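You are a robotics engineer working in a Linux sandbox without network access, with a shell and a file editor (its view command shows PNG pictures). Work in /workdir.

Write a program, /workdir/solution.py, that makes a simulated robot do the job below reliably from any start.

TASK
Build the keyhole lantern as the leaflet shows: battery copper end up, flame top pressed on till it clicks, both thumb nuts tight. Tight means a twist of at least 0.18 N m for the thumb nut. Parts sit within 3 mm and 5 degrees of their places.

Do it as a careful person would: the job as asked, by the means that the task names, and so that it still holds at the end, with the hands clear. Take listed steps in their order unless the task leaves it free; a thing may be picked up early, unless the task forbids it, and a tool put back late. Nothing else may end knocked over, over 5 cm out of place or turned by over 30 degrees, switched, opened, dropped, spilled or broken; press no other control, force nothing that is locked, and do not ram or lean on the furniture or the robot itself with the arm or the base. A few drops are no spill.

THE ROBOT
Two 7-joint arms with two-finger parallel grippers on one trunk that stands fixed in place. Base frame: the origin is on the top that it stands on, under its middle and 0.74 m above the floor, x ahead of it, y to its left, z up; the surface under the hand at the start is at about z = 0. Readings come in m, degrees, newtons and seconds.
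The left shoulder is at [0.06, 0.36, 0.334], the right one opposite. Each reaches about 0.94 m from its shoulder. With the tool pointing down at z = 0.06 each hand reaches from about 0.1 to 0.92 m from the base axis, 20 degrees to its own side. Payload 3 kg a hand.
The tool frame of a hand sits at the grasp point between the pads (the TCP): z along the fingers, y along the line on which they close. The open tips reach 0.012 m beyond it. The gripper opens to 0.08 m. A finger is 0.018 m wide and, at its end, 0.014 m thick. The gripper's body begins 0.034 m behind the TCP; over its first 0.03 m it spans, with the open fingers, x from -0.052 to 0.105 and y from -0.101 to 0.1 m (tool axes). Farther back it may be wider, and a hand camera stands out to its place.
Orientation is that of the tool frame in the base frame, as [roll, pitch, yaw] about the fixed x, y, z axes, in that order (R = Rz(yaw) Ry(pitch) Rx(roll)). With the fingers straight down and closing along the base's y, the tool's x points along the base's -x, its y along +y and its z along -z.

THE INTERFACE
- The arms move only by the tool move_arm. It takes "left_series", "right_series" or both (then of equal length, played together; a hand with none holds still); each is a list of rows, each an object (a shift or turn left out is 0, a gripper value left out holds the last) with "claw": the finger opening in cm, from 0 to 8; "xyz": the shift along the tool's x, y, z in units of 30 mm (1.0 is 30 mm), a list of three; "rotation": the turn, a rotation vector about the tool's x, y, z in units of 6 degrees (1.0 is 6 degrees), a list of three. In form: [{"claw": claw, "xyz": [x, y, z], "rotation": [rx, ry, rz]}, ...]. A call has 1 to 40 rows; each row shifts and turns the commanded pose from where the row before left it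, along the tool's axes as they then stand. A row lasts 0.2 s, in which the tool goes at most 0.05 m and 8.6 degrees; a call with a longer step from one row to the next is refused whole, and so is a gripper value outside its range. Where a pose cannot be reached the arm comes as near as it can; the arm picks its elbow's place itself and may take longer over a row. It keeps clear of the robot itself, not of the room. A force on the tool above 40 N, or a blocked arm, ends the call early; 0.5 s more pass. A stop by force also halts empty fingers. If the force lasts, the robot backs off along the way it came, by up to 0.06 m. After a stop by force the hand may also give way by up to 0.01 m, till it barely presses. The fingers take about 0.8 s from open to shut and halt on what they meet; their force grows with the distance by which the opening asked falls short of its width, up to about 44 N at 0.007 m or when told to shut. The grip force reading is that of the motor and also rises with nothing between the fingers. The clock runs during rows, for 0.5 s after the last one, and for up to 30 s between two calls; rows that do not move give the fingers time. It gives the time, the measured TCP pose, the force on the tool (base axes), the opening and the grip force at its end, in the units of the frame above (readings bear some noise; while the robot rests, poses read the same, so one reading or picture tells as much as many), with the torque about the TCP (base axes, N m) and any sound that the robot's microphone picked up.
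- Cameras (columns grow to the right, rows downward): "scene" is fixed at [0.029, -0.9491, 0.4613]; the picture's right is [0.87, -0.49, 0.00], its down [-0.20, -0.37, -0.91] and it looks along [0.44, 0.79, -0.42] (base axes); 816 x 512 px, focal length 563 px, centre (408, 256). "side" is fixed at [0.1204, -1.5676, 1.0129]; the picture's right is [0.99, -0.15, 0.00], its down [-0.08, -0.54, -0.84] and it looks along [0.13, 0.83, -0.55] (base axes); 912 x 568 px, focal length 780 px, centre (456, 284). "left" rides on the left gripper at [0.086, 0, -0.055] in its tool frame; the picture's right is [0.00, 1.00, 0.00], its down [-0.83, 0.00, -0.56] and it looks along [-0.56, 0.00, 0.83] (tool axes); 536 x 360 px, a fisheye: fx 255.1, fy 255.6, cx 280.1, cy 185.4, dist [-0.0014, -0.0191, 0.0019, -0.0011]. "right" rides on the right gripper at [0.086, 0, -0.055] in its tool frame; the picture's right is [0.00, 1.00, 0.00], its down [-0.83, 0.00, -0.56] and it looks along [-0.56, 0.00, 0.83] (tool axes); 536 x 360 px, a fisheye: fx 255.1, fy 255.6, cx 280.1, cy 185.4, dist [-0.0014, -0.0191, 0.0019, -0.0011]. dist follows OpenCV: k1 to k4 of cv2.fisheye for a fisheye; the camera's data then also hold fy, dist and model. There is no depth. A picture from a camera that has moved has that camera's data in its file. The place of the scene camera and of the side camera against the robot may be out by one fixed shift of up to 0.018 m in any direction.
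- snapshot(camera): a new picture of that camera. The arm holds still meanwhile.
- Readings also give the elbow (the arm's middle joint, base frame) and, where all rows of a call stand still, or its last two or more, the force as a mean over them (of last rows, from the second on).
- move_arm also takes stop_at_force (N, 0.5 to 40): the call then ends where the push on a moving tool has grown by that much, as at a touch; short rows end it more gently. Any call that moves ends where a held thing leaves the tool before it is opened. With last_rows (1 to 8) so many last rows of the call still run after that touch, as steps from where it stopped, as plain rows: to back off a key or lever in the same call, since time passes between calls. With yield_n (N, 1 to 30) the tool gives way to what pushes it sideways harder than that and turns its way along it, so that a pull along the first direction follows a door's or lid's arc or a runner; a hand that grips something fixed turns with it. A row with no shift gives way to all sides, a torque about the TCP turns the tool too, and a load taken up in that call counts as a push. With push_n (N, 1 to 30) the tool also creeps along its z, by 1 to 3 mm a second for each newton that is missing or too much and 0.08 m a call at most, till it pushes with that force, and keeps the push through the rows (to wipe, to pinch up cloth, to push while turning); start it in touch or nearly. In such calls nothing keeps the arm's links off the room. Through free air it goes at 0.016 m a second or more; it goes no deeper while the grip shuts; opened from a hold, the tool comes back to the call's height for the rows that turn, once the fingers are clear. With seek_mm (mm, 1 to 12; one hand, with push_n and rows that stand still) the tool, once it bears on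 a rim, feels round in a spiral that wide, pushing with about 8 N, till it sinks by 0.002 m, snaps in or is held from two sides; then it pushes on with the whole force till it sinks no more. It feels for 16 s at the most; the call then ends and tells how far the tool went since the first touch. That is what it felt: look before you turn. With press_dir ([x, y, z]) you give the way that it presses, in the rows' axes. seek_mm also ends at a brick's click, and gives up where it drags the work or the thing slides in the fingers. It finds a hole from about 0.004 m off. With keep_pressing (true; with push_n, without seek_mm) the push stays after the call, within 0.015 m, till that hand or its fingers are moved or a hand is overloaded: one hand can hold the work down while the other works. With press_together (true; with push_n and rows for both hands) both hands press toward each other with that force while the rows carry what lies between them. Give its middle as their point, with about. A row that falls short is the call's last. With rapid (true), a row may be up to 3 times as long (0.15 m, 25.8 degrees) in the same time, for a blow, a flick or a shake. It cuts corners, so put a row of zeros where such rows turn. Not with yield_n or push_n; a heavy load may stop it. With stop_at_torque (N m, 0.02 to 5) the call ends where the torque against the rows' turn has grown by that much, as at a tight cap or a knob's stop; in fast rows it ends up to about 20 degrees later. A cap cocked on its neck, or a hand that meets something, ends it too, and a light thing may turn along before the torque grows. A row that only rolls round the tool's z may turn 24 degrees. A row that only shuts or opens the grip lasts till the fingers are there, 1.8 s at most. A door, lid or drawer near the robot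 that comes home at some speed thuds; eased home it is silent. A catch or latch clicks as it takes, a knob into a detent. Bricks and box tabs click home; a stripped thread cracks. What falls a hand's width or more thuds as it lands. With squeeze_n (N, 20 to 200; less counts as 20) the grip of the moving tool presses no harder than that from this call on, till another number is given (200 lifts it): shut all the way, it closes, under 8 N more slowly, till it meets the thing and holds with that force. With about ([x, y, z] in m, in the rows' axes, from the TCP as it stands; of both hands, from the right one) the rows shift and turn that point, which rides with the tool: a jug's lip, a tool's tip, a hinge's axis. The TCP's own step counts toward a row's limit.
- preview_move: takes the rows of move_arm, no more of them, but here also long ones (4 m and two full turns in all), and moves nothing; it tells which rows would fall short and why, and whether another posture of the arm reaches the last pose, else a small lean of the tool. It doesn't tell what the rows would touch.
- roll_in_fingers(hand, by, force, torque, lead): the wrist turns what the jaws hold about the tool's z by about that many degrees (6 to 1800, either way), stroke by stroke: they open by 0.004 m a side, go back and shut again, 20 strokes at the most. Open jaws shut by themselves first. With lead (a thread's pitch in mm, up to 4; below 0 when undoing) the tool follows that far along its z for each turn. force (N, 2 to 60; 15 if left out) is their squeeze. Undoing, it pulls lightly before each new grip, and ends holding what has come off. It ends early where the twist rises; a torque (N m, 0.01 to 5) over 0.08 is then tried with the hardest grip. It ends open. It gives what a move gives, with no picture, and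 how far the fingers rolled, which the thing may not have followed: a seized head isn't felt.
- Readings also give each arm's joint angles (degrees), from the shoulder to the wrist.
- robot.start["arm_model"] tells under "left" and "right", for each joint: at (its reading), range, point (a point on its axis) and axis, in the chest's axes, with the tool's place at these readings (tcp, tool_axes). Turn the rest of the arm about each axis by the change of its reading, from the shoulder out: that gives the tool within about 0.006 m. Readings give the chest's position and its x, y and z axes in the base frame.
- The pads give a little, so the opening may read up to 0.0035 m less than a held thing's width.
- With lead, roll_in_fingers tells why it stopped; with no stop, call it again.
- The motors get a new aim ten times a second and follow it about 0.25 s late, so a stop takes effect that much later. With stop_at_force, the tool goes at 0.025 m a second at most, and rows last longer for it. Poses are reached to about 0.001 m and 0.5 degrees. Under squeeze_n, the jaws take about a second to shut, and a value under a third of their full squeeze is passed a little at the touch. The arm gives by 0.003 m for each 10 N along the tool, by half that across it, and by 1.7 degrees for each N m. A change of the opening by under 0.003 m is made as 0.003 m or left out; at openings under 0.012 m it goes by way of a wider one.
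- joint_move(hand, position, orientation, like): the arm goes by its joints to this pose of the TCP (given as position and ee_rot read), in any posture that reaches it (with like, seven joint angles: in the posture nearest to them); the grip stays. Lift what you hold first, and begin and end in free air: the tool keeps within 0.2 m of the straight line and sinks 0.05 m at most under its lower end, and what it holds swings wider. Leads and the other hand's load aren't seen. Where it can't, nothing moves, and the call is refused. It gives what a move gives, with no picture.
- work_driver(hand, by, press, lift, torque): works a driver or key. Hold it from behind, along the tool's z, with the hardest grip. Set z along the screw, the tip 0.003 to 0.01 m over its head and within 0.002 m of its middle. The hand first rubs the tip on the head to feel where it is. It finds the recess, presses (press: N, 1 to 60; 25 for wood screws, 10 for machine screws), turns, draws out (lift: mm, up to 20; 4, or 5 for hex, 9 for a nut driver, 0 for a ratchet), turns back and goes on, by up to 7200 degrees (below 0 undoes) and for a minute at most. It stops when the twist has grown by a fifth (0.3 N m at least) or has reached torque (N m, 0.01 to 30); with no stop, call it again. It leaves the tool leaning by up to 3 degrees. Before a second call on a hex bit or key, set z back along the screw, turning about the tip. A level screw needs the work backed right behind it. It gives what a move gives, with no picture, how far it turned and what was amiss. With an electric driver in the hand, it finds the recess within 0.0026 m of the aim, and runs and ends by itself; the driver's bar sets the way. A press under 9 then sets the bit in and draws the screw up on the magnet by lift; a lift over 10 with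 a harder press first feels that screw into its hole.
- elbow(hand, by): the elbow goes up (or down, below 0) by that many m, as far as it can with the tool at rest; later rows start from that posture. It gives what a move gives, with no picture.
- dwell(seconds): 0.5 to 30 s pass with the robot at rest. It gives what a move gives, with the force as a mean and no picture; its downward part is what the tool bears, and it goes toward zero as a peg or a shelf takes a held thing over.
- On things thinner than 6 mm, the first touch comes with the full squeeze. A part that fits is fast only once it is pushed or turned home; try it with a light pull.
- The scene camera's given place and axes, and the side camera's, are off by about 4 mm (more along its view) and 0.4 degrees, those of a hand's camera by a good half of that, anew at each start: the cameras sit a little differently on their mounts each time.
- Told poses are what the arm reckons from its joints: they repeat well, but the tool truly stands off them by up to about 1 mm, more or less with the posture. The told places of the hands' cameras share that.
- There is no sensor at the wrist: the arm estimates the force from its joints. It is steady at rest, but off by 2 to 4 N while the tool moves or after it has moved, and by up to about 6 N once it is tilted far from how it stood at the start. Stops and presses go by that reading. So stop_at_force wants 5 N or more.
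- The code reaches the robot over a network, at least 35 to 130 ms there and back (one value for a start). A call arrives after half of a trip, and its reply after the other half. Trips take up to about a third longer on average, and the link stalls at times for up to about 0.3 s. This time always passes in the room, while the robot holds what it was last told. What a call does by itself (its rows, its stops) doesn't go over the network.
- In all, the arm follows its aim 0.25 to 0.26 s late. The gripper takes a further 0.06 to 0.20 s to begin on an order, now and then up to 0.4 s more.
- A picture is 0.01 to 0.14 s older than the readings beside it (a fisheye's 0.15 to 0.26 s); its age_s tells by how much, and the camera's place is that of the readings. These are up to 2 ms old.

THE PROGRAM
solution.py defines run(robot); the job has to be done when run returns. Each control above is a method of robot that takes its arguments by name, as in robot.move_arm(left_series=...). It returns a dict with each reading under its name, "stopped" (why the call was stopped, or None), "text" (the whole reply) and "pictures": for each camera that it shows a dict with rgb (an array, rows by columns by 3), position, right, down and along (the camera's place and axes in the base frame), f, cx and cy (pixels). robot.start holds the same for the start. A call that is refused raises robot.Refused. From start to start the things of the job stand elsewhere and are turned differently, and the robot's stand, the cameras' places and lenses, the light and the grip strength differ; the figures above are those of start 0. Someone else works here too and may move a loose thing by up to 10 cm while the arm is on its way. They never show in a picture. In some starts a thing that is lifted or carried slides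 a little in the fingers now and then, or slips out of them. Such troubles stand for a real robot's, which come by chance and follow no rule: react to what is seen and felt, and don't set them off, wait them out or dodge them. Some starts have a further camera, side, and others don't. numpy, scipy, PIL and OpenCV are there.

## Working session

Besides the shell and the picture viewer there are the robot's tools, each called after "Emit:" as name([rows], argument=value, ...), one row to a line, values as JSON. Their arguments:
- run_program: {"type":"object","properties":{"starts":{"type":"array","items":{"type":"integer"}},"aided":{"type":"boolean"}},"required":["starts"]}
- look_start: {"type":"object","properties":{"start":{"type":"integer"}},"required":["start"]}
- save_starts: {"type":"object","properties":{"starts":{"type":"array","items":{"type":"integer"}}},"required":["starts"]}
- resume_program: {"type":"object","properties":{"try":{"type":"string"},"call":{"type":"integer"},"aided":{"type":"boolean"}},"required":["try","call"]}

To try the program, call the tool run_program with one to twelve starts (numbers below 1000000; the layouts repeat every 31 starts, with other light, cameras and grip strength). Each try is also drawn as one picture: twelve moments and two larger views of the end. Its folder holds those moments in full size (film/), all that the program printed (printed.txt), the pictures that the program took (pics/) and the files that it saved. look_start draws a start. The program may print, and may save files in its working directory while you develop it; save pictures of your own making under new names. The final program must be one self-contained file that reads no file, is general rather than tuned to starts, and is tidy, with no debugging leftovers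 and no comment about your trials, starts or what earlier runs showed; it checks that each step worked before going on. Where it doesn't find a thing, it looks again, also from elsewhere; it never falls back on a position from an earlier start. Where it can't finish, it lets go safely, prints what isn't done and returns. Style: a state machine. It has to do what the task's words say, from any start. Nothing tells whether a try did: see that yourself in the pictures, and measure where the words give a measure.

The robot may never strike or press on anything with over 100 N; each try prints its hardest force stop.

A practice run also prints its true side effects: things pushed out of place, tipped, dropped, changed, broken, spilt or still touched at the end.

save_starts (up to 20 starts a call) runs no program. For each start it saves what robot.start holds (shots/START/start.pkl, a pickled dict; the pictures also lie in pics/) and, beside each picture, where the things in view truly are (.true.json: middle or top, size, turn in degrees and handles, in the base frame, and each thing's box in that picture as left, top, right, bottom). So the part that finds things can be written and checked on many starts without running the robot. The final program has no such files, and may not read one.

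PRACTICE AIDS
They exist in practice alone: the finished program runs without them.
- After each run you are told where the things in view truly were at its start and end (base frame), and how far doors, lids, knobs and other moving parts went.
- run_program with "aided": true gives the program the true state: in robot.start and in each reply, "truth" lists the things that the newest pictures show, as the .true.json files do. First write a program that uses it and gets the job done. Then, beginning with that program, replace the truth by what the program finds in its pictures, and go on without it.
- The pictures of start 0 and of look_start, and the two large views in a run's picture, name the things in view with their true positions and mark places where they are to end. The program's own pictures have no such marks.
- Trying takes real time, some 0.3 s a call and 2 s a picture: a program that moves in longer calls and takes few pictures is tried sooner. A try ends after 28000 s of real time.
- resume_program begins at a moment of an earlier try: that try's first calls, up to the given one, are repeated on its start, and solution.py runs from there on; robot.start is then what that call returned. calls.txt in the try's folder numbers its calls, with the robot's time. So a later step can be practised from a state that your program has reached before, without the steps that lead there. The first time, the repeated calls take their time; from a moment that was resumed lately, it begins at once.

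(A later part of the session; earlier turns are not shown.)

```bash
cd /workdir && cat src/70_builder.py
```

```text
# ---------------------------------------------------------------- the job

LENS = shift(0.0856, 0.0, -0.0546)
LOOKOUTS = ((0.27, 0.50, 20, -30), (0.20, 0.52, 70, -25), (0.40, 0.28, -50, -30), (0.20, 0.14, -20, -30), (0.42, 0.04, -110, -30))
NO_LOAD = np.zeros((0, 3))
SIDESTEPS = ((0, 0, 0), (0.05, -0.06, 35), (-0.03, 0.06, -35))      # how the lookouts move when a part is not found
FEELERS = ((0, 0), (1.3, 0), (0, 1.3), (-1.3, 0), (0, -1.3))       # millimetres to the side at which a fit is tried again
PATIENCE = 20       # how many plans and setbacks a step may have
PITCH = 1.0         # millimetres that a nut goes down in one turn
TIGHT = 0.2         # N m; a little over what the leaflet asks for
NUT_SQUEEZE = 36    # N; the pads slip on the nut before its thread can come to harm
BRINK = 3 * MM      # how far above its fit a part gets its last look


class State(Enum):
    WITHDRAW = auto()
    SURVEY = auto()
    CHOOSE = auto()
    APPROACH = auto()
    GRASP = auto()
    CARRY = auto()
    ALIGN = auto()
    INSERT = auto()
    RETRY = auto()
    PRESS = auto()
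    ENGAGE = auto()
    TUG = auto()
    REVISIT = auto()
    SCREW = auto()
    TIGHTEN = auto()
    RELEASE = auto()
    TAMP = auto()
    CHECK = auto()
    RECOVER = auto()
    FINISH = auto()
    END = auto()


class Builder:
    """The state machine: each state is the method of its name, and returns the next state."""

    def __init__(self, robot):
        self.link = Link(robot)
        self.arms = [Arm(self.link, side) for side in ('left', 'right')]
        self.world = World()
        self.planner = Planner(self.world, self.arms)
        self.steps = leaflet_steps()
        self.plan = None
        self.visit = None       # the way down that the working hand is on
        self.views = []
        self.offset = np.eye(4)     # how the hand stands against the lantern, compared with its readings
        self.fastened = set()       # the steps whose parts have clicked or are tight
        self.attempts = Counter()
        self.vain_surveys = 0

    @property
    def step(self):
        """The first step whose part is not in its place; after these, a nut that is yet to be tightened."""
        slack = min(filter(self.is_slack, reversed(self.steps)), key=self.attempts.__getitem__, default=None)
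        return next((step for step in self.steps if step not in self.world.built), slack)

    def run(self, state=State.WITHDRAW):
        while state is not State.END:
            dbg(state.name, self.plan.part.kind.name if self.plan else '')
            try:
                state = getattr(self, state.name.lower())()
            except Trouble as trouble:
                dbg('TROUBLE', trouble)
                print(f'{state.name.lower()}: {trouble}')
                self.attempts[self.step] += 1
                state = State.RECOVER if self.attempts[self.step] < PATIENCE + 4 else State.END
        undone = [step.name for step in self.steps if step not in self.world.built or self.is_slack(step)]
        print('Not done: ' + ', '.join(undone) if undone else 'The lantern is built.')

    def is_slack(self, step):
        return step.kind in (FLAME, NUT) and step not in self.fastened

    # ------------------------------------------------------------ moving about

    def room(self, arm):
        other = next(other for other in self.arms if other is not arm)
        return Room(self.world, arm, other, other.joints)

    def travel(self, arm, target, posture, load=NO_LOAD):
        legs = self.room(arm).route(arm.joints, posture, np.vstack([hand_shape(round(arm.opening, 2)).hull, load]))
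        for leg in legs[:-1]:
            arm.swing(arm.chain.tools(leg)[0], leg)
        arm.swing(target, posture)

    def arrive(self, arm, visit, load=NO_LOAD):
        """Goes to the visit's gate, and tells whether the arm can go on from there."""
        try:
            self.travel(arm, visit.gate, visit.posture, load)
            if arm.can_play(visit.stages[1:]):
                self.visit = visit
                return True
        except Refusal as refusal:
            dbg('   refused', refusal)
        dbg('   barred')
        arm.barred.append(visit.tool)
        return False

    def leave(self):
        """Takes the working hand back up through the gate that it came by."""
        if self.visit:
            arm, knee, gate = self.plan.arm, self.visit.knee, self.visit.gate
            arm.move(raised(arm.aim, max(knee[2, 3] - arm.aim[2, 3], 0)), raised(gate, max(CRUISE + 0.02 - gate[2, 3], 0)))
            self.visit = None

    def park(self, arms):
        for arm in arms:
            if distance(arm.tool, arm.berth) > 0.01:
                self.travel(arm, arm.berth, arm.berth_posture)

    # ------------------------------------------------------------ looking

    def withdraw(self):
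        """Draws both hands up and away from the wall, which they may start close to."""
        for arm in self.arms:
            inward = (arm.chain.shoulder - arm.aim[:3, 3])[:2]
            back = unit(inward) * np.clip(np.linalg.norm(inward) - 0.36, 0.0, 0.3)
            arm.move(shift(*back / 3, 0.38 - arm.aim[2, 3]) @ arm.aim, shift(*back, 0.42 - arm.aim[2, 3]) @ arm.aim)
        return State.SURVEY

    def survey(self):
        views, lookouts = [], np.add(LOOKOUTS, [*SIDESTEPS[self.vain_surveys % len(SIDESTEPS)], 0])
        for arm in self.arms:
            self.park(other for other in self.arms if other is not arm)
            tools = np.array([shift(x, y * arm.outward, 0.41) @ hand_down(yaw * arm.outward, pitch) @ inverse(LENS)
                              for x, y, yaw, pitch in lookouts])
            postures, reached = arm.chain.postures(tools)
            usable = reached & (self.room(arm).wide_gaps(postures, tools, hand_shape(OPEN).hull) > 0.03)
            dbg('lookouts', usable)
            own = []
            arm.grip(OPEN)
            for tool, posture in zip(tools[usable], postures[usable]):
                self.travel(arm, tool, posture)
                own.append(arm.look())
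            if not self.world.base:
                arm.camera.align(own)
                arm.camera.balance(own)
            views += own
        self.world.take_stock(views, self.step)
        dbg('stock', [(thing.kind.name, show(thing.pose)) for thing in self.world.things[1:]])
        dbg('mounts', [tw(arm.camera.mount) for arm in self.arms])
        return State.CHOOSE

    # ------------------------------------------------------------ taking a part up

    def choose(self):
        step, world = self.step, self.world
        if step is None or self.attempts[step] >= PATIENCE:
            return State.FINISH
        for part in world.loose:
            if world.sits(part, step) and not self.is_slack(step):
                world.loose.remove(part)
                world.built[step] = part
                return State.CHOOSE
        self.attempts[step] += step not in world.built
        self.plan = self.planner.next_plan(step) if world.base else None
        if self.plan is None:
            self.vain_surveys += 1
            for arm in self.arms:
                arm.barred.clear()
            raise Trouble(f'no way found to bring the {step.name}')
        self.vain_surveys = 0
        dbg('plan', self.plan.goal.name, self.plan.arm.side, show((self.plan.pick or self.plan.place).tool), round(self.plan.cost, 1))
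        return State.REVISIT if step in world.built else State.APPROACH

    def approach(self):
        plan, arm, part = self.plan, self.plan.arm, self.plan.part
        part.pose = plan.pick.tool @ inverse(plan.reach)
        self.park(other for other in self.arms if other is not arm)
        arm.grip(open_for(part.kind, 6))
        if not self.arrive(arm, plan.pick):
            return State.CHOOSE
        arm.move(plan.pick.knee, raised(plan.pick.tool, 0.05))
        self.views = [arm.look()]
        self.locate(part)
        return State.GRASP

    def locate(self, part):
        before = part.pose
        score = self.world.refit(part, self.views)
        dbg('   located', tw(inverse(before) @ part.pose), round(score, 2), truth_of(part))
        if score < 0.25:
            raise Trouble(f'the {part.kind.name} is not where it was')

    def grasp(self):
        plan, arm, part = self.plan, self.plan.arm, self.plan.part
        arm.move(raised(part.pose @ plan.reach, 0.045))
        for height in (8 * MM, 0.0):
            if arm.feel(raised(part.pose @ plan.reach, height)):
                arm.barred.append(plan.pick.tool)
                raise Trouble(f'the hand met something on its way to the {part.kind.name}')
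            if height:
                self.views.append(arm.look())
                self.locate(part)
        arm.grip(0)
        dbg('   width', arm.opening, arm.reading('finger_force'), arm.reading('ft_force'))
        if not self.holding():
            raise Trouble(f'the fingers did not close on the {part.kind.name}')
        miss = twist_between(np.eye(4), inverse(arm.tool) @ part.pose @ plan.reach)
        plan.grip = nudged(np.eye(4), miss * [1, 0, 1, 0, 1, 0]) @ plan.grip
        plan.origin = part.pose
        self.world.loose.remove(part)
        dbg('   gripped', np.round(miss * [1000, 1000, 1000, 57, 57, 57], 2), probe(self))
        self.leave()
        return State.CARRY

    # ------------------------------------------------------------ bringing it to its seat

    def carry(self):
        plan, arm = self.plan, self.plan.arm
        plan.place = placing(self.room(arm), plan.part.kind, plan.grip, plan.seat, plan.goal)
        dbg('   place', show(plan.place.tool), round(plan.place.cost, 1))
        if plan.place.cost > Planner.LIMIT:
            raise Trouble(f'no way to put the {plan.part.kind.name} down')
        if not self.arrive(arm, plan.place, transform(plan.grip, plan.part.kind.shape.hull)):
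            return State.CARRY
        self.offset = np.eye(4)
        self.world.tried.add(plan.goal)
        return State.ALIGN

    def tool_at(self, height, yaw=0.0):
        """The tool pose that holds the part this high above its seat, and turned by the yaw."""
        plan = self.plan
        seat = self.world.seat(plan.goal) if plan.goal in self.steps else plan.seat
        twin = min(plan.part.kind.twins(seat), key=lambda twin: angle_between(twin, plan.place.tool @ plan.grip))
        return inverse(self.offset) @ raised(twin, height) @ turn('z', yaw) @ inverse(plan.grip)

    def holding(self):
        """Whether the fingers are shut on something as wide as the part."""
        arm = self.plan.arm
        return arm.reading('finger_force') > 8 and abs(arm.opening - (self.plan.part.kind.width - 1) * MM) < 2.5 * MM

    def sight(self):
        """Measures how the part lies in the fingers and where the hand stands against the lantern."""
        plan, arm, part, world = self.plan, self.plan.arm, self.plan.part, self.world
        view = arm.look()
        if not self.holding():
            raise Trouble(f'the {part.kind.name} has slipped out of the fingers')
        plan.grip = seen_grip(part.shape, plan.grip, view, world.things)
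        part.pose = view.tool @ plan.grip
        dbg('   sighted', truth_of(part))
        if plan.goal in self.steps:
            self.register(view, [*world.things, part], [world.built[guide] for guide in plan.goal.guides])

    def register(self, view, scene, loose):
        unknowns = [Unknown(view, 'drift', spread(1.0, 0.1)), *(resting(thing, spread((0.4, 0.4, 0.2), (0.2, 0.2, 0.5))) for thing in loose)]
        told = view.pose
        fit(self.world.lantern, [view], scene, unknowns, (4, 3, 2))
        self.offset = view.pose @ inverse(told)
        dbg('   drift', np.round((self.offset @ view.tool - view.tool)[:3, 3] * 1000, 2), tw(view.drift)[3:], [np.round(u.twist * [1000, 1000, 1000, 57, 57, 57], 1) for u in unknowns[1:]])

    def align(self):
        plan, arm, goal = self.plan, self.plan.arm, self.plan.goal
        depth = goal.depth * MM
        arm.move(plan.place.knee, self.tool_at(depth + goal.hover * MM) @ shift(-goal.aside * MM))
        self.sight()
        arm.move(self.tool_at(depth + goal.hover * MM))
        met = arm.feel(self.tool_at(depth + 3 * BRINK))
        if not met and not goal.aside:
            self.sight()
        if met or arm.feel(self.tool_at(depth + BRINK)):
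            raise Trouble(f'the {plan.part.kind.name} met something above its seat')
        return State.ENGAGE if goal.twist else State.INSERT

    def height_left(self):
        return self.plan.arm.tool[2, 3] - self.tool_at(0.0)[2, 3]

    def insert(self):
        arm, goal = self.plan.arm, self.plan.goal
        self.link.sounds = ''
        short = goal.short(self.tool_at(0.0))
        arm.feel(self.tool_at(short or -2 * MM), 8, 2 * MM if goal.depth < 30 else 4 * MM)
        dbg('   inserted', self.plan.misses, round(self.height_left() * 1000, 1), round(short * 1000, 1), tw(inverse(self.tool_at(0.0)) @ arm.tool), probe(self))
        if self.height_left() > short + goal.slack * MM:
            return State.RETRY
        return State.PRESS if goal.kind is FLAME and goal in self.steps else State.RELEASE

    def retry(self):
        """Lifts a part that has missed its fit, sights it anew and tries a little to one side."""
        plan, arm, depth = self.plan, self.plan.arm, self.plan.goal.depth * MM
        if plan.misses == len(FEELERS):
            raise Trouble(f'the {plan.goal.name} does not go in')
        arm.move(raised(arm.aim, depth + 4 * BRINK - self.height_left()), self.tool_at(depth + 4 * BRINK))
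        self.sight()
        self.offset = self.offset @ shift(*np.multiply(FEELERS[plan.misses], MM))
        plan.misses += 1
        arm.feel(self.tool_at(depth + BRINK))
        return State.ENGAGE if plan.goal.twist else State.INSERT

    def press(self):
        arm = self.plan.arm
        for push in (24, 30, 30):
            arm.play([arm.aim] * 10, push_n=push, press_dir=(arm.aim[:3, :3].T @ -UP).tolist())
            dbg('   pressed', push, round(self.height_left() * 1000, 1), arm.reading('ft_force'), self.link.sounds)
            arm.aim = arm.tool
            if 'snap' in self.link.sounds or 'click' in self.link.sounds:
                self.fastened.add(self.plan.goal)
                return State.RELEASE
        raise Trouble('the flame top does not click')

    def engage(self):
        """Sets the nut on the tip of its rod and starts it."""
        plan, arm, goal = self.plan, self.plan.arm, self.plan.goal
        height = (goal.depth - 1.2) * MM
        arm.feel(self.tool_at(height), 12, 0.7 * MM)
        dbg('   set on', round(self.height_left() * 1000, 2), arm.reading('ft_force'), probe(self))
        if self.height_left() > (goal.depth + goal.slack) * MM:
            return State.RETRY
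        plan.threaded = True
        arm.move(*(self.tool_at(height, yaw) for yaw in np.linspace(0, -goal.twist, 9)[1:]))
        return State.TUG

    def tug(self):
        """Tries the nut with a light pull before letting go: if it has caught the thread, it does not rise on its rod."""
        plan, arm, goal = self.plan, self.plan.arm, self.plan.goal
        rest = raised(arm.aim, MM)
        arm.move(self.tool_at((goal.depth + 3.5) * MM, -goal.twist))
        self.sight()
        dbg('   tugged', round(self.height_left() * 1000, 2), round((arm.tool - arm.aim)[2, 3] * 1000, 2), arm.reading('ft_force'))
        if self.height_left() > (goal.depth + 2.2) * MM:
            plan.threaded = False
            return State.RETRY
        arm.move(rest)
        arm.grip(open_for(NUT, 2.5))
        self.register(arm.look(), [*self.world.things, plan.part], [])
        plan.grip, plan.misses, plan.thread = NUT.plain_grip, 0, goal.depth
        return State.SCREW

    def revisit(self):
        """Brings the empty hand down round a nut that is on its rod."""
        plan, arm = self.plan, self.plan.arm
        self.park(other for other in self.arms if other is not arm)
        if not self.arrive(arm, plan.place):
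            return State.CHOOSE
        self.offset = np.eye(4)
        arm.move(plan.place.knee, self.tool_at(0.035), opening=open_for(NUT, 4))
        self.register(arm.look(), self.world.things, [])
        if arm.feel(self.tool_at(plan.goal.short(self.tool_at(0.0)))):
            raise Trouble(f'the hand met something on its way to the {plan.goal.name}')
        plan.thread = PITCH
        return State.SCREW

    def surround(self, roll):
        """Puts the open fingers round the nut on its rod, rolled by so many degrees."""
        plan, arm = self.plan, self.plan.arm
        target = self.tool_at(max((plan.thread - 1) * MM, plan.goal.short(self.tool_at(0.0))), -roll)
        if distance(arm.tool, target) > 0.8 * MM or angle_between(arm.tool, target) > 2:
            arm.aim = arm.tool
            arm.move(target, opening=open_for(NUT, 2.5))

    def screw(self):
        """Runs the nut down its rod, in strokes short enough to keep off the handle.

        Till the other nut is on, it stays a turn short of the handle, or it would lever the roof up.
        """
        plan, arm, goal, built = self.plan, self.plan.arm, self.plan.goal, self.world.built
        alone = any(step not in built for step in self.steps if step is not goal)
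        stroke = 2 * goal.twist
        while plan.thread > (1.1 * PITCH if alone else 0):
            self.surround(-goal.twist)
            arm.roll(stroke, 0, squeeze_n=NUT_SQUEEZE)
            if not self.holding():
                built.pop(goal, None)
                raise Trouble(f'the {goal.name} has left its rod')
            built[goal], plan.part.pose = plan.part, self.world.seat(goal)
            arm.roll(-stroke, open_for(NUT, 2.5), squeeze_n=200)
            plan.thread -= PITCH * stroke / 360
        return State.RELEASE if alone else State.TIGHTEN

    def tighten(self):
        """Tries the nut with the twist that it has to bear. If it gives, it gets another turn."""
        plan, arm = self.plan, self.plan.arm
        self.surround(-25)
        if arm.wrench(50, TIGHT, PITCH):
            dbg('   tight', plan.misses, probe(self))
            self.fastened.add(plan.goal)
            return State.RELEASE
        if plan.misses >= plan.goal.depth / PITCH:
            raise Trouble(f'the {plan.goal.name} does not get tight')
        plan.thread, plan.misses = PITCH, plan.misses + 1
        return State.SCREW

    def release(self):
        plan, arm = self.plan, self.plan.arm
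        plan.seat = self.offset @ self.tool_at(0.0) @ plan.grip
        arm.grip(open_for(plan.part.kind, 4), squeeze_n=200)
        arm.move(raised(arm.aim, 0.045))
        return State.CHECK

    def seen_pose(self):
        """Where the part that was let go is seen, at its seat or near it; None if it is not there."""
        plan, kind, view, world = self.plan, self.plan.part.kind, self.plan.arm.look(), copy(self.world)
        world.built = {step: part for step, part in world.built.items() if part is not plan.part}
        if plan.goal in self.steps:
            plan.part.pose = plan.seat
            self.register(view, [*world.things, plan.part], [])
        part, score = world.best_of(kind, [plan.seat], [view], spread(1, (0.4, 0.4, 1)))
        if score < World.PLAIN:
            poses = [raised(where, up * MM) for up in range(0, 33, 4) for where in [plan.seat, *leanings(plan.seat)[::5]]]
            other, better = world.best_of(kind, poses, [view], LEANING)
            dbg('   else', round(score, 2), round(better, 2), other and tw(inverse(plan.seat) @ other.pose))
            if better > max(score + 0.15, World.SURE):
                part, score = other, better
        if part and abs((part.pose - plan.seat)[2, 3]) < 1.5 * MM:
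            part = world.best_of(kind, [plan.seat], [view], spread((1, 1, 0.03), (0.2, 0.2, 1)))[0] or part
        dbg('   checked', part and tw(inverse(plan.seat) @ part.pose), round(score, 2), part and truth_of(part))
        return part.pose if score > 0.25 else None

    def check(self):
        """Sees that the part sits in its seat. If it stands too high, it gets tamped or screwed down once more."""
        plan, goal, world, where = self.plan, self.plan.goal, self.world, self.seen_pose()
        if where is None:
            raise Trouble(f'the {plan.part.kind.name} is not seen where it was put')
        plan.part.pose = where
        aside, above = np.linalg.norm((where - plan.seat)[:2, 3]), (where - plan.seat)[2, 3]
        if goal not in self.steps:
            world.loose.append(plan.part)
        elif max(aside, above) < SNUG:
            world.built[goal] = plan.part
        elif aside < SNUG and not plan.mended:
            plan.mended, plan.thread = True, min(above / MM, goal.depth)
            return State.SCREW if goal.twist else State.TAMP
        elif goal in world.built:
            self.fastened.discard(goal)
            raise Trouble(f'the {goal.name} has not gone down its rod')
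        else:
            world.loose.append(plan.part)
            raise Trouble(f'the {goal.name} does not sit in its place')
        self.leave()
        return State.SURVEY if plan.returning else State.CHOOSE

    def tamp(self):
        """Pushes the part home with shut fingers, a little to the inside so as to keep off the rods."""
        plan, arm, part = self.plan, self.plan.arm, self.plan.part
        top = transform(inverse(self.offset) @ plan.seat, UP * part.shape.crown)
        inward = 0.1 * (self.world.base.pose[:3, 3] - top)[:2]
        tool = shift(*inward) @ shift(*top) @ hand_down(heading(-arm.aim[:3, 0])) @ shift(z=-12 * MM)
        lookout = arm.aim
        arm.move(raised(tool, 0.04))
        arm.grip(0)
        arm.feel(raised(tool, -6 * MM), 18, 2 * MM)
        dbg('   tamped', arm.opening, round((arm.tool - tool)[2, 3] * 1000, 1))
        arm.move(raised(tool, 0.04), lookout)
        arm.grip(open_for(part.kind, 4))
        return State.CHECK

    def recover(self):
        """Gets the hand clear. A part that it still holds goes back to where it came from."""
        plan = self.plan
        if plan and plan.origin is not None and not plan.threaded and self.holding():
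            if not plan.returning:
                plan.seat, plan.misses, plan.returning = plan.origin, 0, True
                plan.goal = Step(plan.part.kind.name, plan.part.kind, None, 0 if plan.part.kind.stands else 16)
                self.leave()
                return State.CARRY
            plan.arm.feel(raised(plan.arm.aim, -tip_height(plan.arm.aim)))
        if plan:
            plan.arm.grip(max(plan.arm.opening, open_for(plan.part.kind, 4)), squeeze_n=200)
            self.leave()
        self.plan = None
        return State.SURVEY if self.attempts[self.step] < PATIENCE else State.FINISH

    def finish(self):
        self.park(self.arms)
        return State.END


def run(robot):
    Builder(robot).run()
```

```bash
cd /workdir && cat src/60_planning.py
```

```text
# ---------------------------------------------------------------- ways for the arms

CRUISE = 0.24       # how high the lowest point of hand and load travels
STEEPEST = 61.0     # how far the fingers may lean from the upright
SHY = 22.0          # how many millimetres the arms keep from the robot of their own accord
TRUNK = (Thing(Shape(drum(22 + 2 * SHY, (60, 1000))), shift(0.015) @ turn('y', -13)),
         Thing(Shape(*(drum(132 + 2 * SHY, (0, 300), x=60, y=side * 360) for side in SIDES)), np.eye(4)))


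def crowding(gap, comfort):
    """A cost that is 1 at the comfortable gap and grows fast below it."""
    return (comfort / np.maximum(gap, 1e-5)) ** 2


@dataclass
class Visit:
    """A way down to a tool pose: from a gate high up, along the fingers to a knee, and from there straight down."""
    gate: np.ndarray
    knee: np.ndarray
    tool: np.ndarray
    twist: float = 0.0      # how far the hand turns to either side when it is there
    drawback: float = 0.0   # what it costs apart from crowding
    posture: np.ndarray = None
    cost: float = np.inf

    @classmethod
    def to(cls, tool, load, straight, twist=0.0, drawback=0.0):
        knee = raised(tool, straight)
        rise = max(CRUISE - transform(knee, np.vstack([load, [0, 0, 0.012]]))[:, 2].min(), 0.0)
        return cls(shift(*-tool[:2, 2] * min(rise, 0.15), rise) @ knee, knee, tool, twist, drawback)

    @property
    def stages(self):
        return [self.gate, self.knee, self.tool, *(self.tool @ turn('z', side * self.twist) for side in SIDES if self.twist)]


class Room:
    """What one arm has to keep clear of, with the other in a given posture."""

    def __init__(self, world, arm, other, other_posture):
        self.arm, self.chain = arm, arm.chain
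        self.fixtures = [world.stand, *TRUNK, *world.walls]
        self.cloud = np.vstack([-UP, *(thing.points() for thing in world.things[1:])])
        self.tree = cKDTree(self.cloud)
        self.other_balls = other.chain.balls(other_posture)[0], other.chain.ball_radii + SHY * MM

    def wide_gaps(self, joints, tools, points):
        """For each posture, the room that the arm and the tool's points have from the fixtures and the robot."""
        links, balls, radii = self.chain.ball_links, self.chain.balls(joints), self.chain.ball_radii
        moving, trunk = (links >= 3) & (links < 7), links <= 2
        centres = np.concatenate([balls[:, moving], points @ tools[:, :3, :3].transpose(0, 2, 1) + tools[:, None, :3, 3]], axis=1)
        sizes = np.concatenate([radii[moving], np.zeros(len(points))])
        outer = np.concatenate([links[moving] == 6, np.ones(len(points), bool)])
        gaps = np.min([fixture.gap(centres.reshape(-1, 3)) for fixture in self.fixtures], axis=0).reshape(len(tools), -1)
        others, other_radii = self.other_balls
        gaps = np.minimum(gaps, (np.linalg.norm(centres[:, :, None] - others, axis=-1) - other_radii).min(axis=-1))
        own = np.linalg.norm(centres[:, outer, None] - balls[:, None, trunk], axis=-1) - radii[trunk]
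        gaps[:, outer] = np.minimum(gaps[:, outer], own.min(axis=-1))
        arm = np.minimum(self.tree.query(balls[:, moving], distance_upper_bound=0.2)[0], balls[:, moving, 2]) - radii[moving]
        return np.minimum((gaps - sizes).min(axis=1), arm.min(axis=1))

    def hand_cost(self, tool, opening):
        """How crowded the fingers and the rest of the hand are by the things on the bench."""
        hand = hand_shape(opening)
        points = transform(inverse(tool), self.cloud[self.cloud[:, 2] > tool[2, 3] - 0.04])
        points = points[hand.bounds.gap(points) < 0.02]
        gaps = np.array([solid.gap(points).min(initial=0.05) for solid in hand.solids])
        height = transform(tool, hand.hull[hand.hull[:, 2] < -0.03])[:, 2].min()
        return crowding(gaps[:FINGER_SOLIDS].min(), 3 * MM) + crowding(min(gaps[FINGER_SOLIDS:].min(), height), 5 * MM)

    def best_visit(self, visits, opening, load, limit=np.inf):
        """The least crowded of the visits, with its posture and cost filled in."""
        hull = hand_shape(opening).hull
        joints, reached = self.chain.postures(np.array([visit.gate for visit in visits]))
        gates, costs = joints, np.zeros(len(visits))
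        for tools in np.array([visit.stages for visit in visits]).swapaxes(0, 1):
            joints, there = self.chain.solve(tools, joints, rounds=7)
            reached &= there
            costs = np.maximum(costs, crowding(self.wide_gaps(joints, tools, hull), 20 * MM) + crowding(self.chain.slack(joints), 10.0))
        costs += [visit.drawback for visit in visits]
        reached &= [not self.arm.is_barred(visit.tool) for visit in visits]
        best = replace(visits[0], cost=np.inf)
        for index in np.argsort(costs):
            if reached[index] and costs[index] < min(best.cost, limit):
                visit = visits[index]
                cost = costs[index] + self.hand_cost(visit.tool, opening)
                if cost < min(best.cost, limit) and lean(visit.tool) < 175:
                    cost = max(cost, *(costs[index] + self.hand_cost(raised(visit.tool, up), opening) for up in (0.02, 0.04, 0.06)))
                    swept = np.vstack([transform(tool, np.vstack([load, hull])) for tool in glide(visit.knee, visit.gate, 0.02)])
                    cost += crowding(self.tree.query(swept, distance_upper_bound=0.1)[0].min(), 10 * MM)
                if cost < min(best.cost, limit):
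                    best = replace(visit, posture=gates[index], cost=cost)
        return best

    def route_cost(self, postures, points):
        joints = np.vstack([np.linspace(before, after, 2 + int(np.abs(after - before).max() / 4))
                            for before, after in zip(postures, postures[1:])])
        tools = self.chain.tools(joints)
        swept = np.vstack([transform(tool, points) for tool in tools])
        low = min(self.tree.query(swept, distance_upper_bound=0.1)[0].min(), swept[:, 2].min() - 0.1)
        effort = np.abs(np.diff(postures, axis=0)).max(axis=1).sum() / 200 + 0.3 * len(postures)
        return effort + crowding(low, 30 * MM) + crowding(self.wide_gaps(joints, tools, points).min(), 30 * MM)

    def legs(self, start, end):
        """The joints' way from start to end, cut up till the tool keeps near a straight line on each leg."""
        places = self.chain.tools(np.linspace(start, end, 9))[:, :3, 3]
        bulge = np.linalg.norm(places - np.linspace(places[0], places[-1], 9), axis=1).max()
        if bulge < 0.09 and places[:, 2].min() > min(places[0, 2], places[-1, 2]) - 0.025:
            return [end]
        return self.legs(start, (start + end) / 2) + self.legs((start + end) / 2, end)

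    def route(self, start, end, points):
        """The postures by which the arm gets from start to end through free air."""
        ends = np.array([start, end])
        lifted, _ = self.chain.solve(raised(self.chain.tools(ends), 0.12), ends)
        hubs = [shift(x, y * self.arm.outward, 0.48) @ hand_down(0) for x, y in ((0.34, 0.1), (0.33, 0.4))]
        hubs, _ = self.chain.postures(np.array(hubs))
        hubs[:, 6] = ends[:, 6].mean()
        options = [[start, *via, end] for via in ([], lifted[:1], lifted[1:], lifted, hubs[:1], hubs[1:])]
        options += [[start, lifted[0], hub, lifted[1], end] for hub in hubs]
        strays = np.random.default_rng(0).normal(ends.mean(axis=0), (25, 15, 25, 20, 30, 25, 30), (150, 7))
        options += [[start, stray, end] for stray in strays[self.chain.slack(strays) > 5]]
        costs = []
        for option in options:
            costs.append(self.route_cost(np.array(option), points))
            if min(costs) < max(3, len(costs) / 3):
                break
        dbg('   route', len(costs), round(min(costs), 1))
        if min(costs) > 100:
            raise Refusal('no free way for the arm')
        postures = options[np.argmin(costs)]
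        return [leg for pair in zip(postures, postures[1:]) for leg in self.legs(*pair)]


# ---------------------------------------------------------------- how to take a part to its place

@dataclass
class Plan:
    arm: Arm
    part: Thing
    reach: np.ndarray   # the tool's pose in the part's frame, before the fingers close
    grip: np.ndarray    # the part's pose in the tool's frame, once they have closed
    pick: Visit
    goal: Step          # its step, or a stop on the bench on the way there
    seat: np.ndarray
    cost: float
    place: Visit = None
    origin: np.ndarray = None   # where the part was taken up
    misses: int = 0             # how often it has not gone in, or not got tight
    threaded: bool = False      # whether it may have caught on its rod, so that the lantern would come along
    thread: float = 0.0         # millimetres that it has yet to be screwed down
    mended: bool = False        # whether it has had a second go at its seat
    returning: bool = False     # whether it is on its way back to its origin


def open_for(kind, margin):
    return min(OPEN, (kind.width + 2 * margin) * MM)


def grasps(part):
    """For each way to hold the part, upright ones first: its cost, its roll, and the tool poses with their grips."""
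    kind, twins = part.kind, part.kind.twins(part.pose)
    slants = sorted(itertools.product(np.arange(-135, 136, 7.5), kind.rolls), key=lambda slant: np.hypot(slant[0], 4 * slant[1]))
    for (pitch, roll), (rank, (x, z)), facing in itertools.product(slants, enumerate(kind.holds), kind.facings):
        hold, options = kind.hold(x, z, facing, pitch), []
        for twin in twins:
            tool = twin @ hold
            if abs(tool[2, 1]) < 0.12 and lean(tool) > 180 - STEEPEST:
                tool = raised(tool, max(tool[2, 3] - 12 * MM, 1.5 * MM) - tip_height(tool))
                options.append((tool @ turn('x', roll), inverse(tool) @ twin))
        if options:
            yield (pitch / 20) ** 2 + (roll / 5) ** 2 + rank, turn('x', roll), options


def placing(room, kind, grip, seat, goal, limit=np.inf):
    """The best visit for bringing a part in the given grip to its seat."""
    load = transform(grip, kind.shape.hull)
    tools = [twin @ inverse(grip) for twin in kind.twins(seat)]
    short = goal.short(tools[0])
    straight = (goal.depth + goal.hover) * MM + 0.02 - short
    if goal.twist:
        # The strokes clear the handle only with the camera along it, and the rod shows best from outside.
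        visits = [Visit.to(raised(tool, short), load, straight, goal.twist, 2 - 2 * tool[:3, 0] @ seat[:3, 0]) for tool in tools
                  if lean(tool) > 172 and abs(tool[:3, 1] @ seat[:3, 1]) > 0.997]
    else:
        steepest = 32 if goal.depth and kind.stands else STEEPEST
        visits = [Visit.to(raised(tool, short), load, straight) for tool in tools if lean(tool) > 180 - steepest]
    return room.best_visit(visits, open_for(kind, 4), load, limit) if visits else Visit(None, None, None)


def cheapest_plan(rooms, part, goal, seat, limit):
    """The best plan under the limit for taking the part to the seat; with no goal, only for taking it up."""
    best = None
    for (awkward, roll, options), room in itertools.product(grasps(part), rooms):
        if awkward > limit or np.linalg.norm(part.pose[:3, 3] - room.chain.shoulder) > 0.92:
            continue
        tool, grip = options[0]
        load = transform(grip, part.kind.shape.hull)
        visits = [Visit.to(option, load, max(0.06, tool[2, 3] + 0.03)) for option, _ in options]
        pick = room.best_visit(visits, open_for(part.kind, 6), load, limit - awkward)
        cost = awkward + pick.cost
        grip = next(grip for tool, grip in options if tool is pick.tool)
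        if goal and cost < limit:
            cost += placing(room, part.kind, grip, seat, goal, limit - cost).cost
        if cost < limit:
            best, limit = Plan(room.arm, part, inverse(grip) @ roll, grip, pick, goal, seat, cost), cost
    return best


class Planner:
    """Chooses the next part to move, the arm for it and the grasp."""

    LIMIT = 60.0        # no plan may cost more
    DETOUR = 8.0        # the cost of standing a part on a clear spot on its way

    def __init__(self, world, arms):
        self.world, self.arms = world, arms

    def rooms(self, world):
        return [Room(world, arm, other, other.berth_posture) for arm, other in (self.arms, self.arms[::-1])]

    def clear_spots(self, part):
        """The few places on the bench, in easy reach, with most room around them."""
        others = np.vstack([thing.points() for thing in [*self.world.things, self.world.walls[1]] if thing is not part])
        spots = np.array(list(itertools.product(np.arange(0.18, 0.6, 0.02), np.arange(-0.58, 0.59, 0.02))))
        reach = np.min([np.linalg.norm(spots - arm.chain.shoulder[:2], axis=1) for arm in self.arms], axis=0)
        spots = spots[(reach > 0.32) & [self.world.on_bench(shift(*spot), 0.1) for spot in spots]]
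        room = cKDTree(others[:, :2]).query(spots)[0] - np.linalg.norm(part.shape.bounds.half[:2])
        room = np.minimum(room, 0.11) - 0.03 * np.linalg.norm(spots - part.pose[:2, 3], axis=1)
        chosen = []
        for spot in spots[np.argsort(-room)][:np.count_nonzero(room > 0)]:
            if len(chosen) < 3 and all(np.linalg.norm(spot - other) > 0.06 for other in chosen):
                chosen.append(spot)
        return [shift(*spot) for spot in chosen]

    def detour(self, rooms, part, limit):
        """The best plan for standing the part on a clear spot."""
        best = None
        for spot in self.clear_spots(part) if part.kind.stands and limit > 0 else []:
            if plan := cheapest_plan(rooms, part, Step(part.kind.name, part.kind, None, 0), spot, limit):
                best, limit = plan, plan.cost - 1.5
        return best

    def rescue(self, rooms, step):
        """A plan for moving out a part that the step would shut in, if there is one."""
        ahead = copy(self.world)
        ahead.built = {**self.world.built, step: Thing(step.kind.shape, self.world.seat(step))}
        later = self.rooms(ahead)
        for part in self.world.loose:
            if part.kind.holds and part.kind is not step.kind and distance(part.pose, ahead.base.pose) < 0.25:
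                if cheapest_plan(later, part, None, None, 3.0):
                    continue
                now = cheapest_plan(rooms, part, None, None, self.LIMIT)
                if now and not cheapest_plan(later, part, None, None, now.cost + 3) and (plan := self.detour(rooms, part, now.cost + 10)):
                    return plan
        return None

    def revisit(self, rooms, step):
        """The best plan for bringing an empty hand to the step's part, which is in its place."""
        best, limit, seat = None, self.LIMIT, self.world.seat(step)
        for room in rooms:
            place = placing(room, step.kind, step.kind.plain_grip, seat, step, limit)
            if place.cost < limit:
                best = Plan(room.arm, self.world.built[step], None, step.kind.plain_grip, None, step, seat, place.cost, place)
                limit = place.cost
        return best

    def fetch(self, rooms, step, limit):
        """The best plan for bringing one of the step's parts to its seat, or to a clear spot on the way there."""
        best, parts = None, [thing for thing in self.world.loose if thing.kind is step.kind]
        for part in parts:
            if plan := cheapest_plan(rooms, part, step, self.world.seat(step), limit):
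                best, limit = plan, plan.cost - 0.5
        for part in parts:
            if plan := self.detour(rooms, part, limit - self.DETOUR):
                best, limit = plan, plan.cost + self.DETOUR
        return best

    def make_way(self, rooms, step, limit):
        """A plan for moving out a part without which the step's part could be had under the limit, if there is one."""
        def remoteness(thing):
            return min((distance(thing.pose, part.pose) for part in self.world.loose if part.kind is step.kind), default=np.inf)

        cleared = copy(self.world)
        for other in sorted(self.world.loose, key=remoteness):
            if other.kind.holds and other.kind.stands and 0 < remoteness(other) < 0.22:
                cleared.loose = [thing for thing in cleared.loose if thing is not other]
                if self.fetch(self.rooms(cleared), step, limit) and (plan := self.detour(rooms, other, limit)):
                    return plan
        return None

    def next_plan(self, step):
        rooms = self.rooms(self.world)
        if step in self.world.built:
            return self.revisit(rooms, step)
        if plan := self.rescue(rooms, step):
            return plan
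        plan = self.fetch(rooms, step, self.LIMIT)
        cost = plan.cost if plan else self.LIMIT
        return cost > 2 * self.DETOUR and self.make_way(rooms, step, cost) or plan
```

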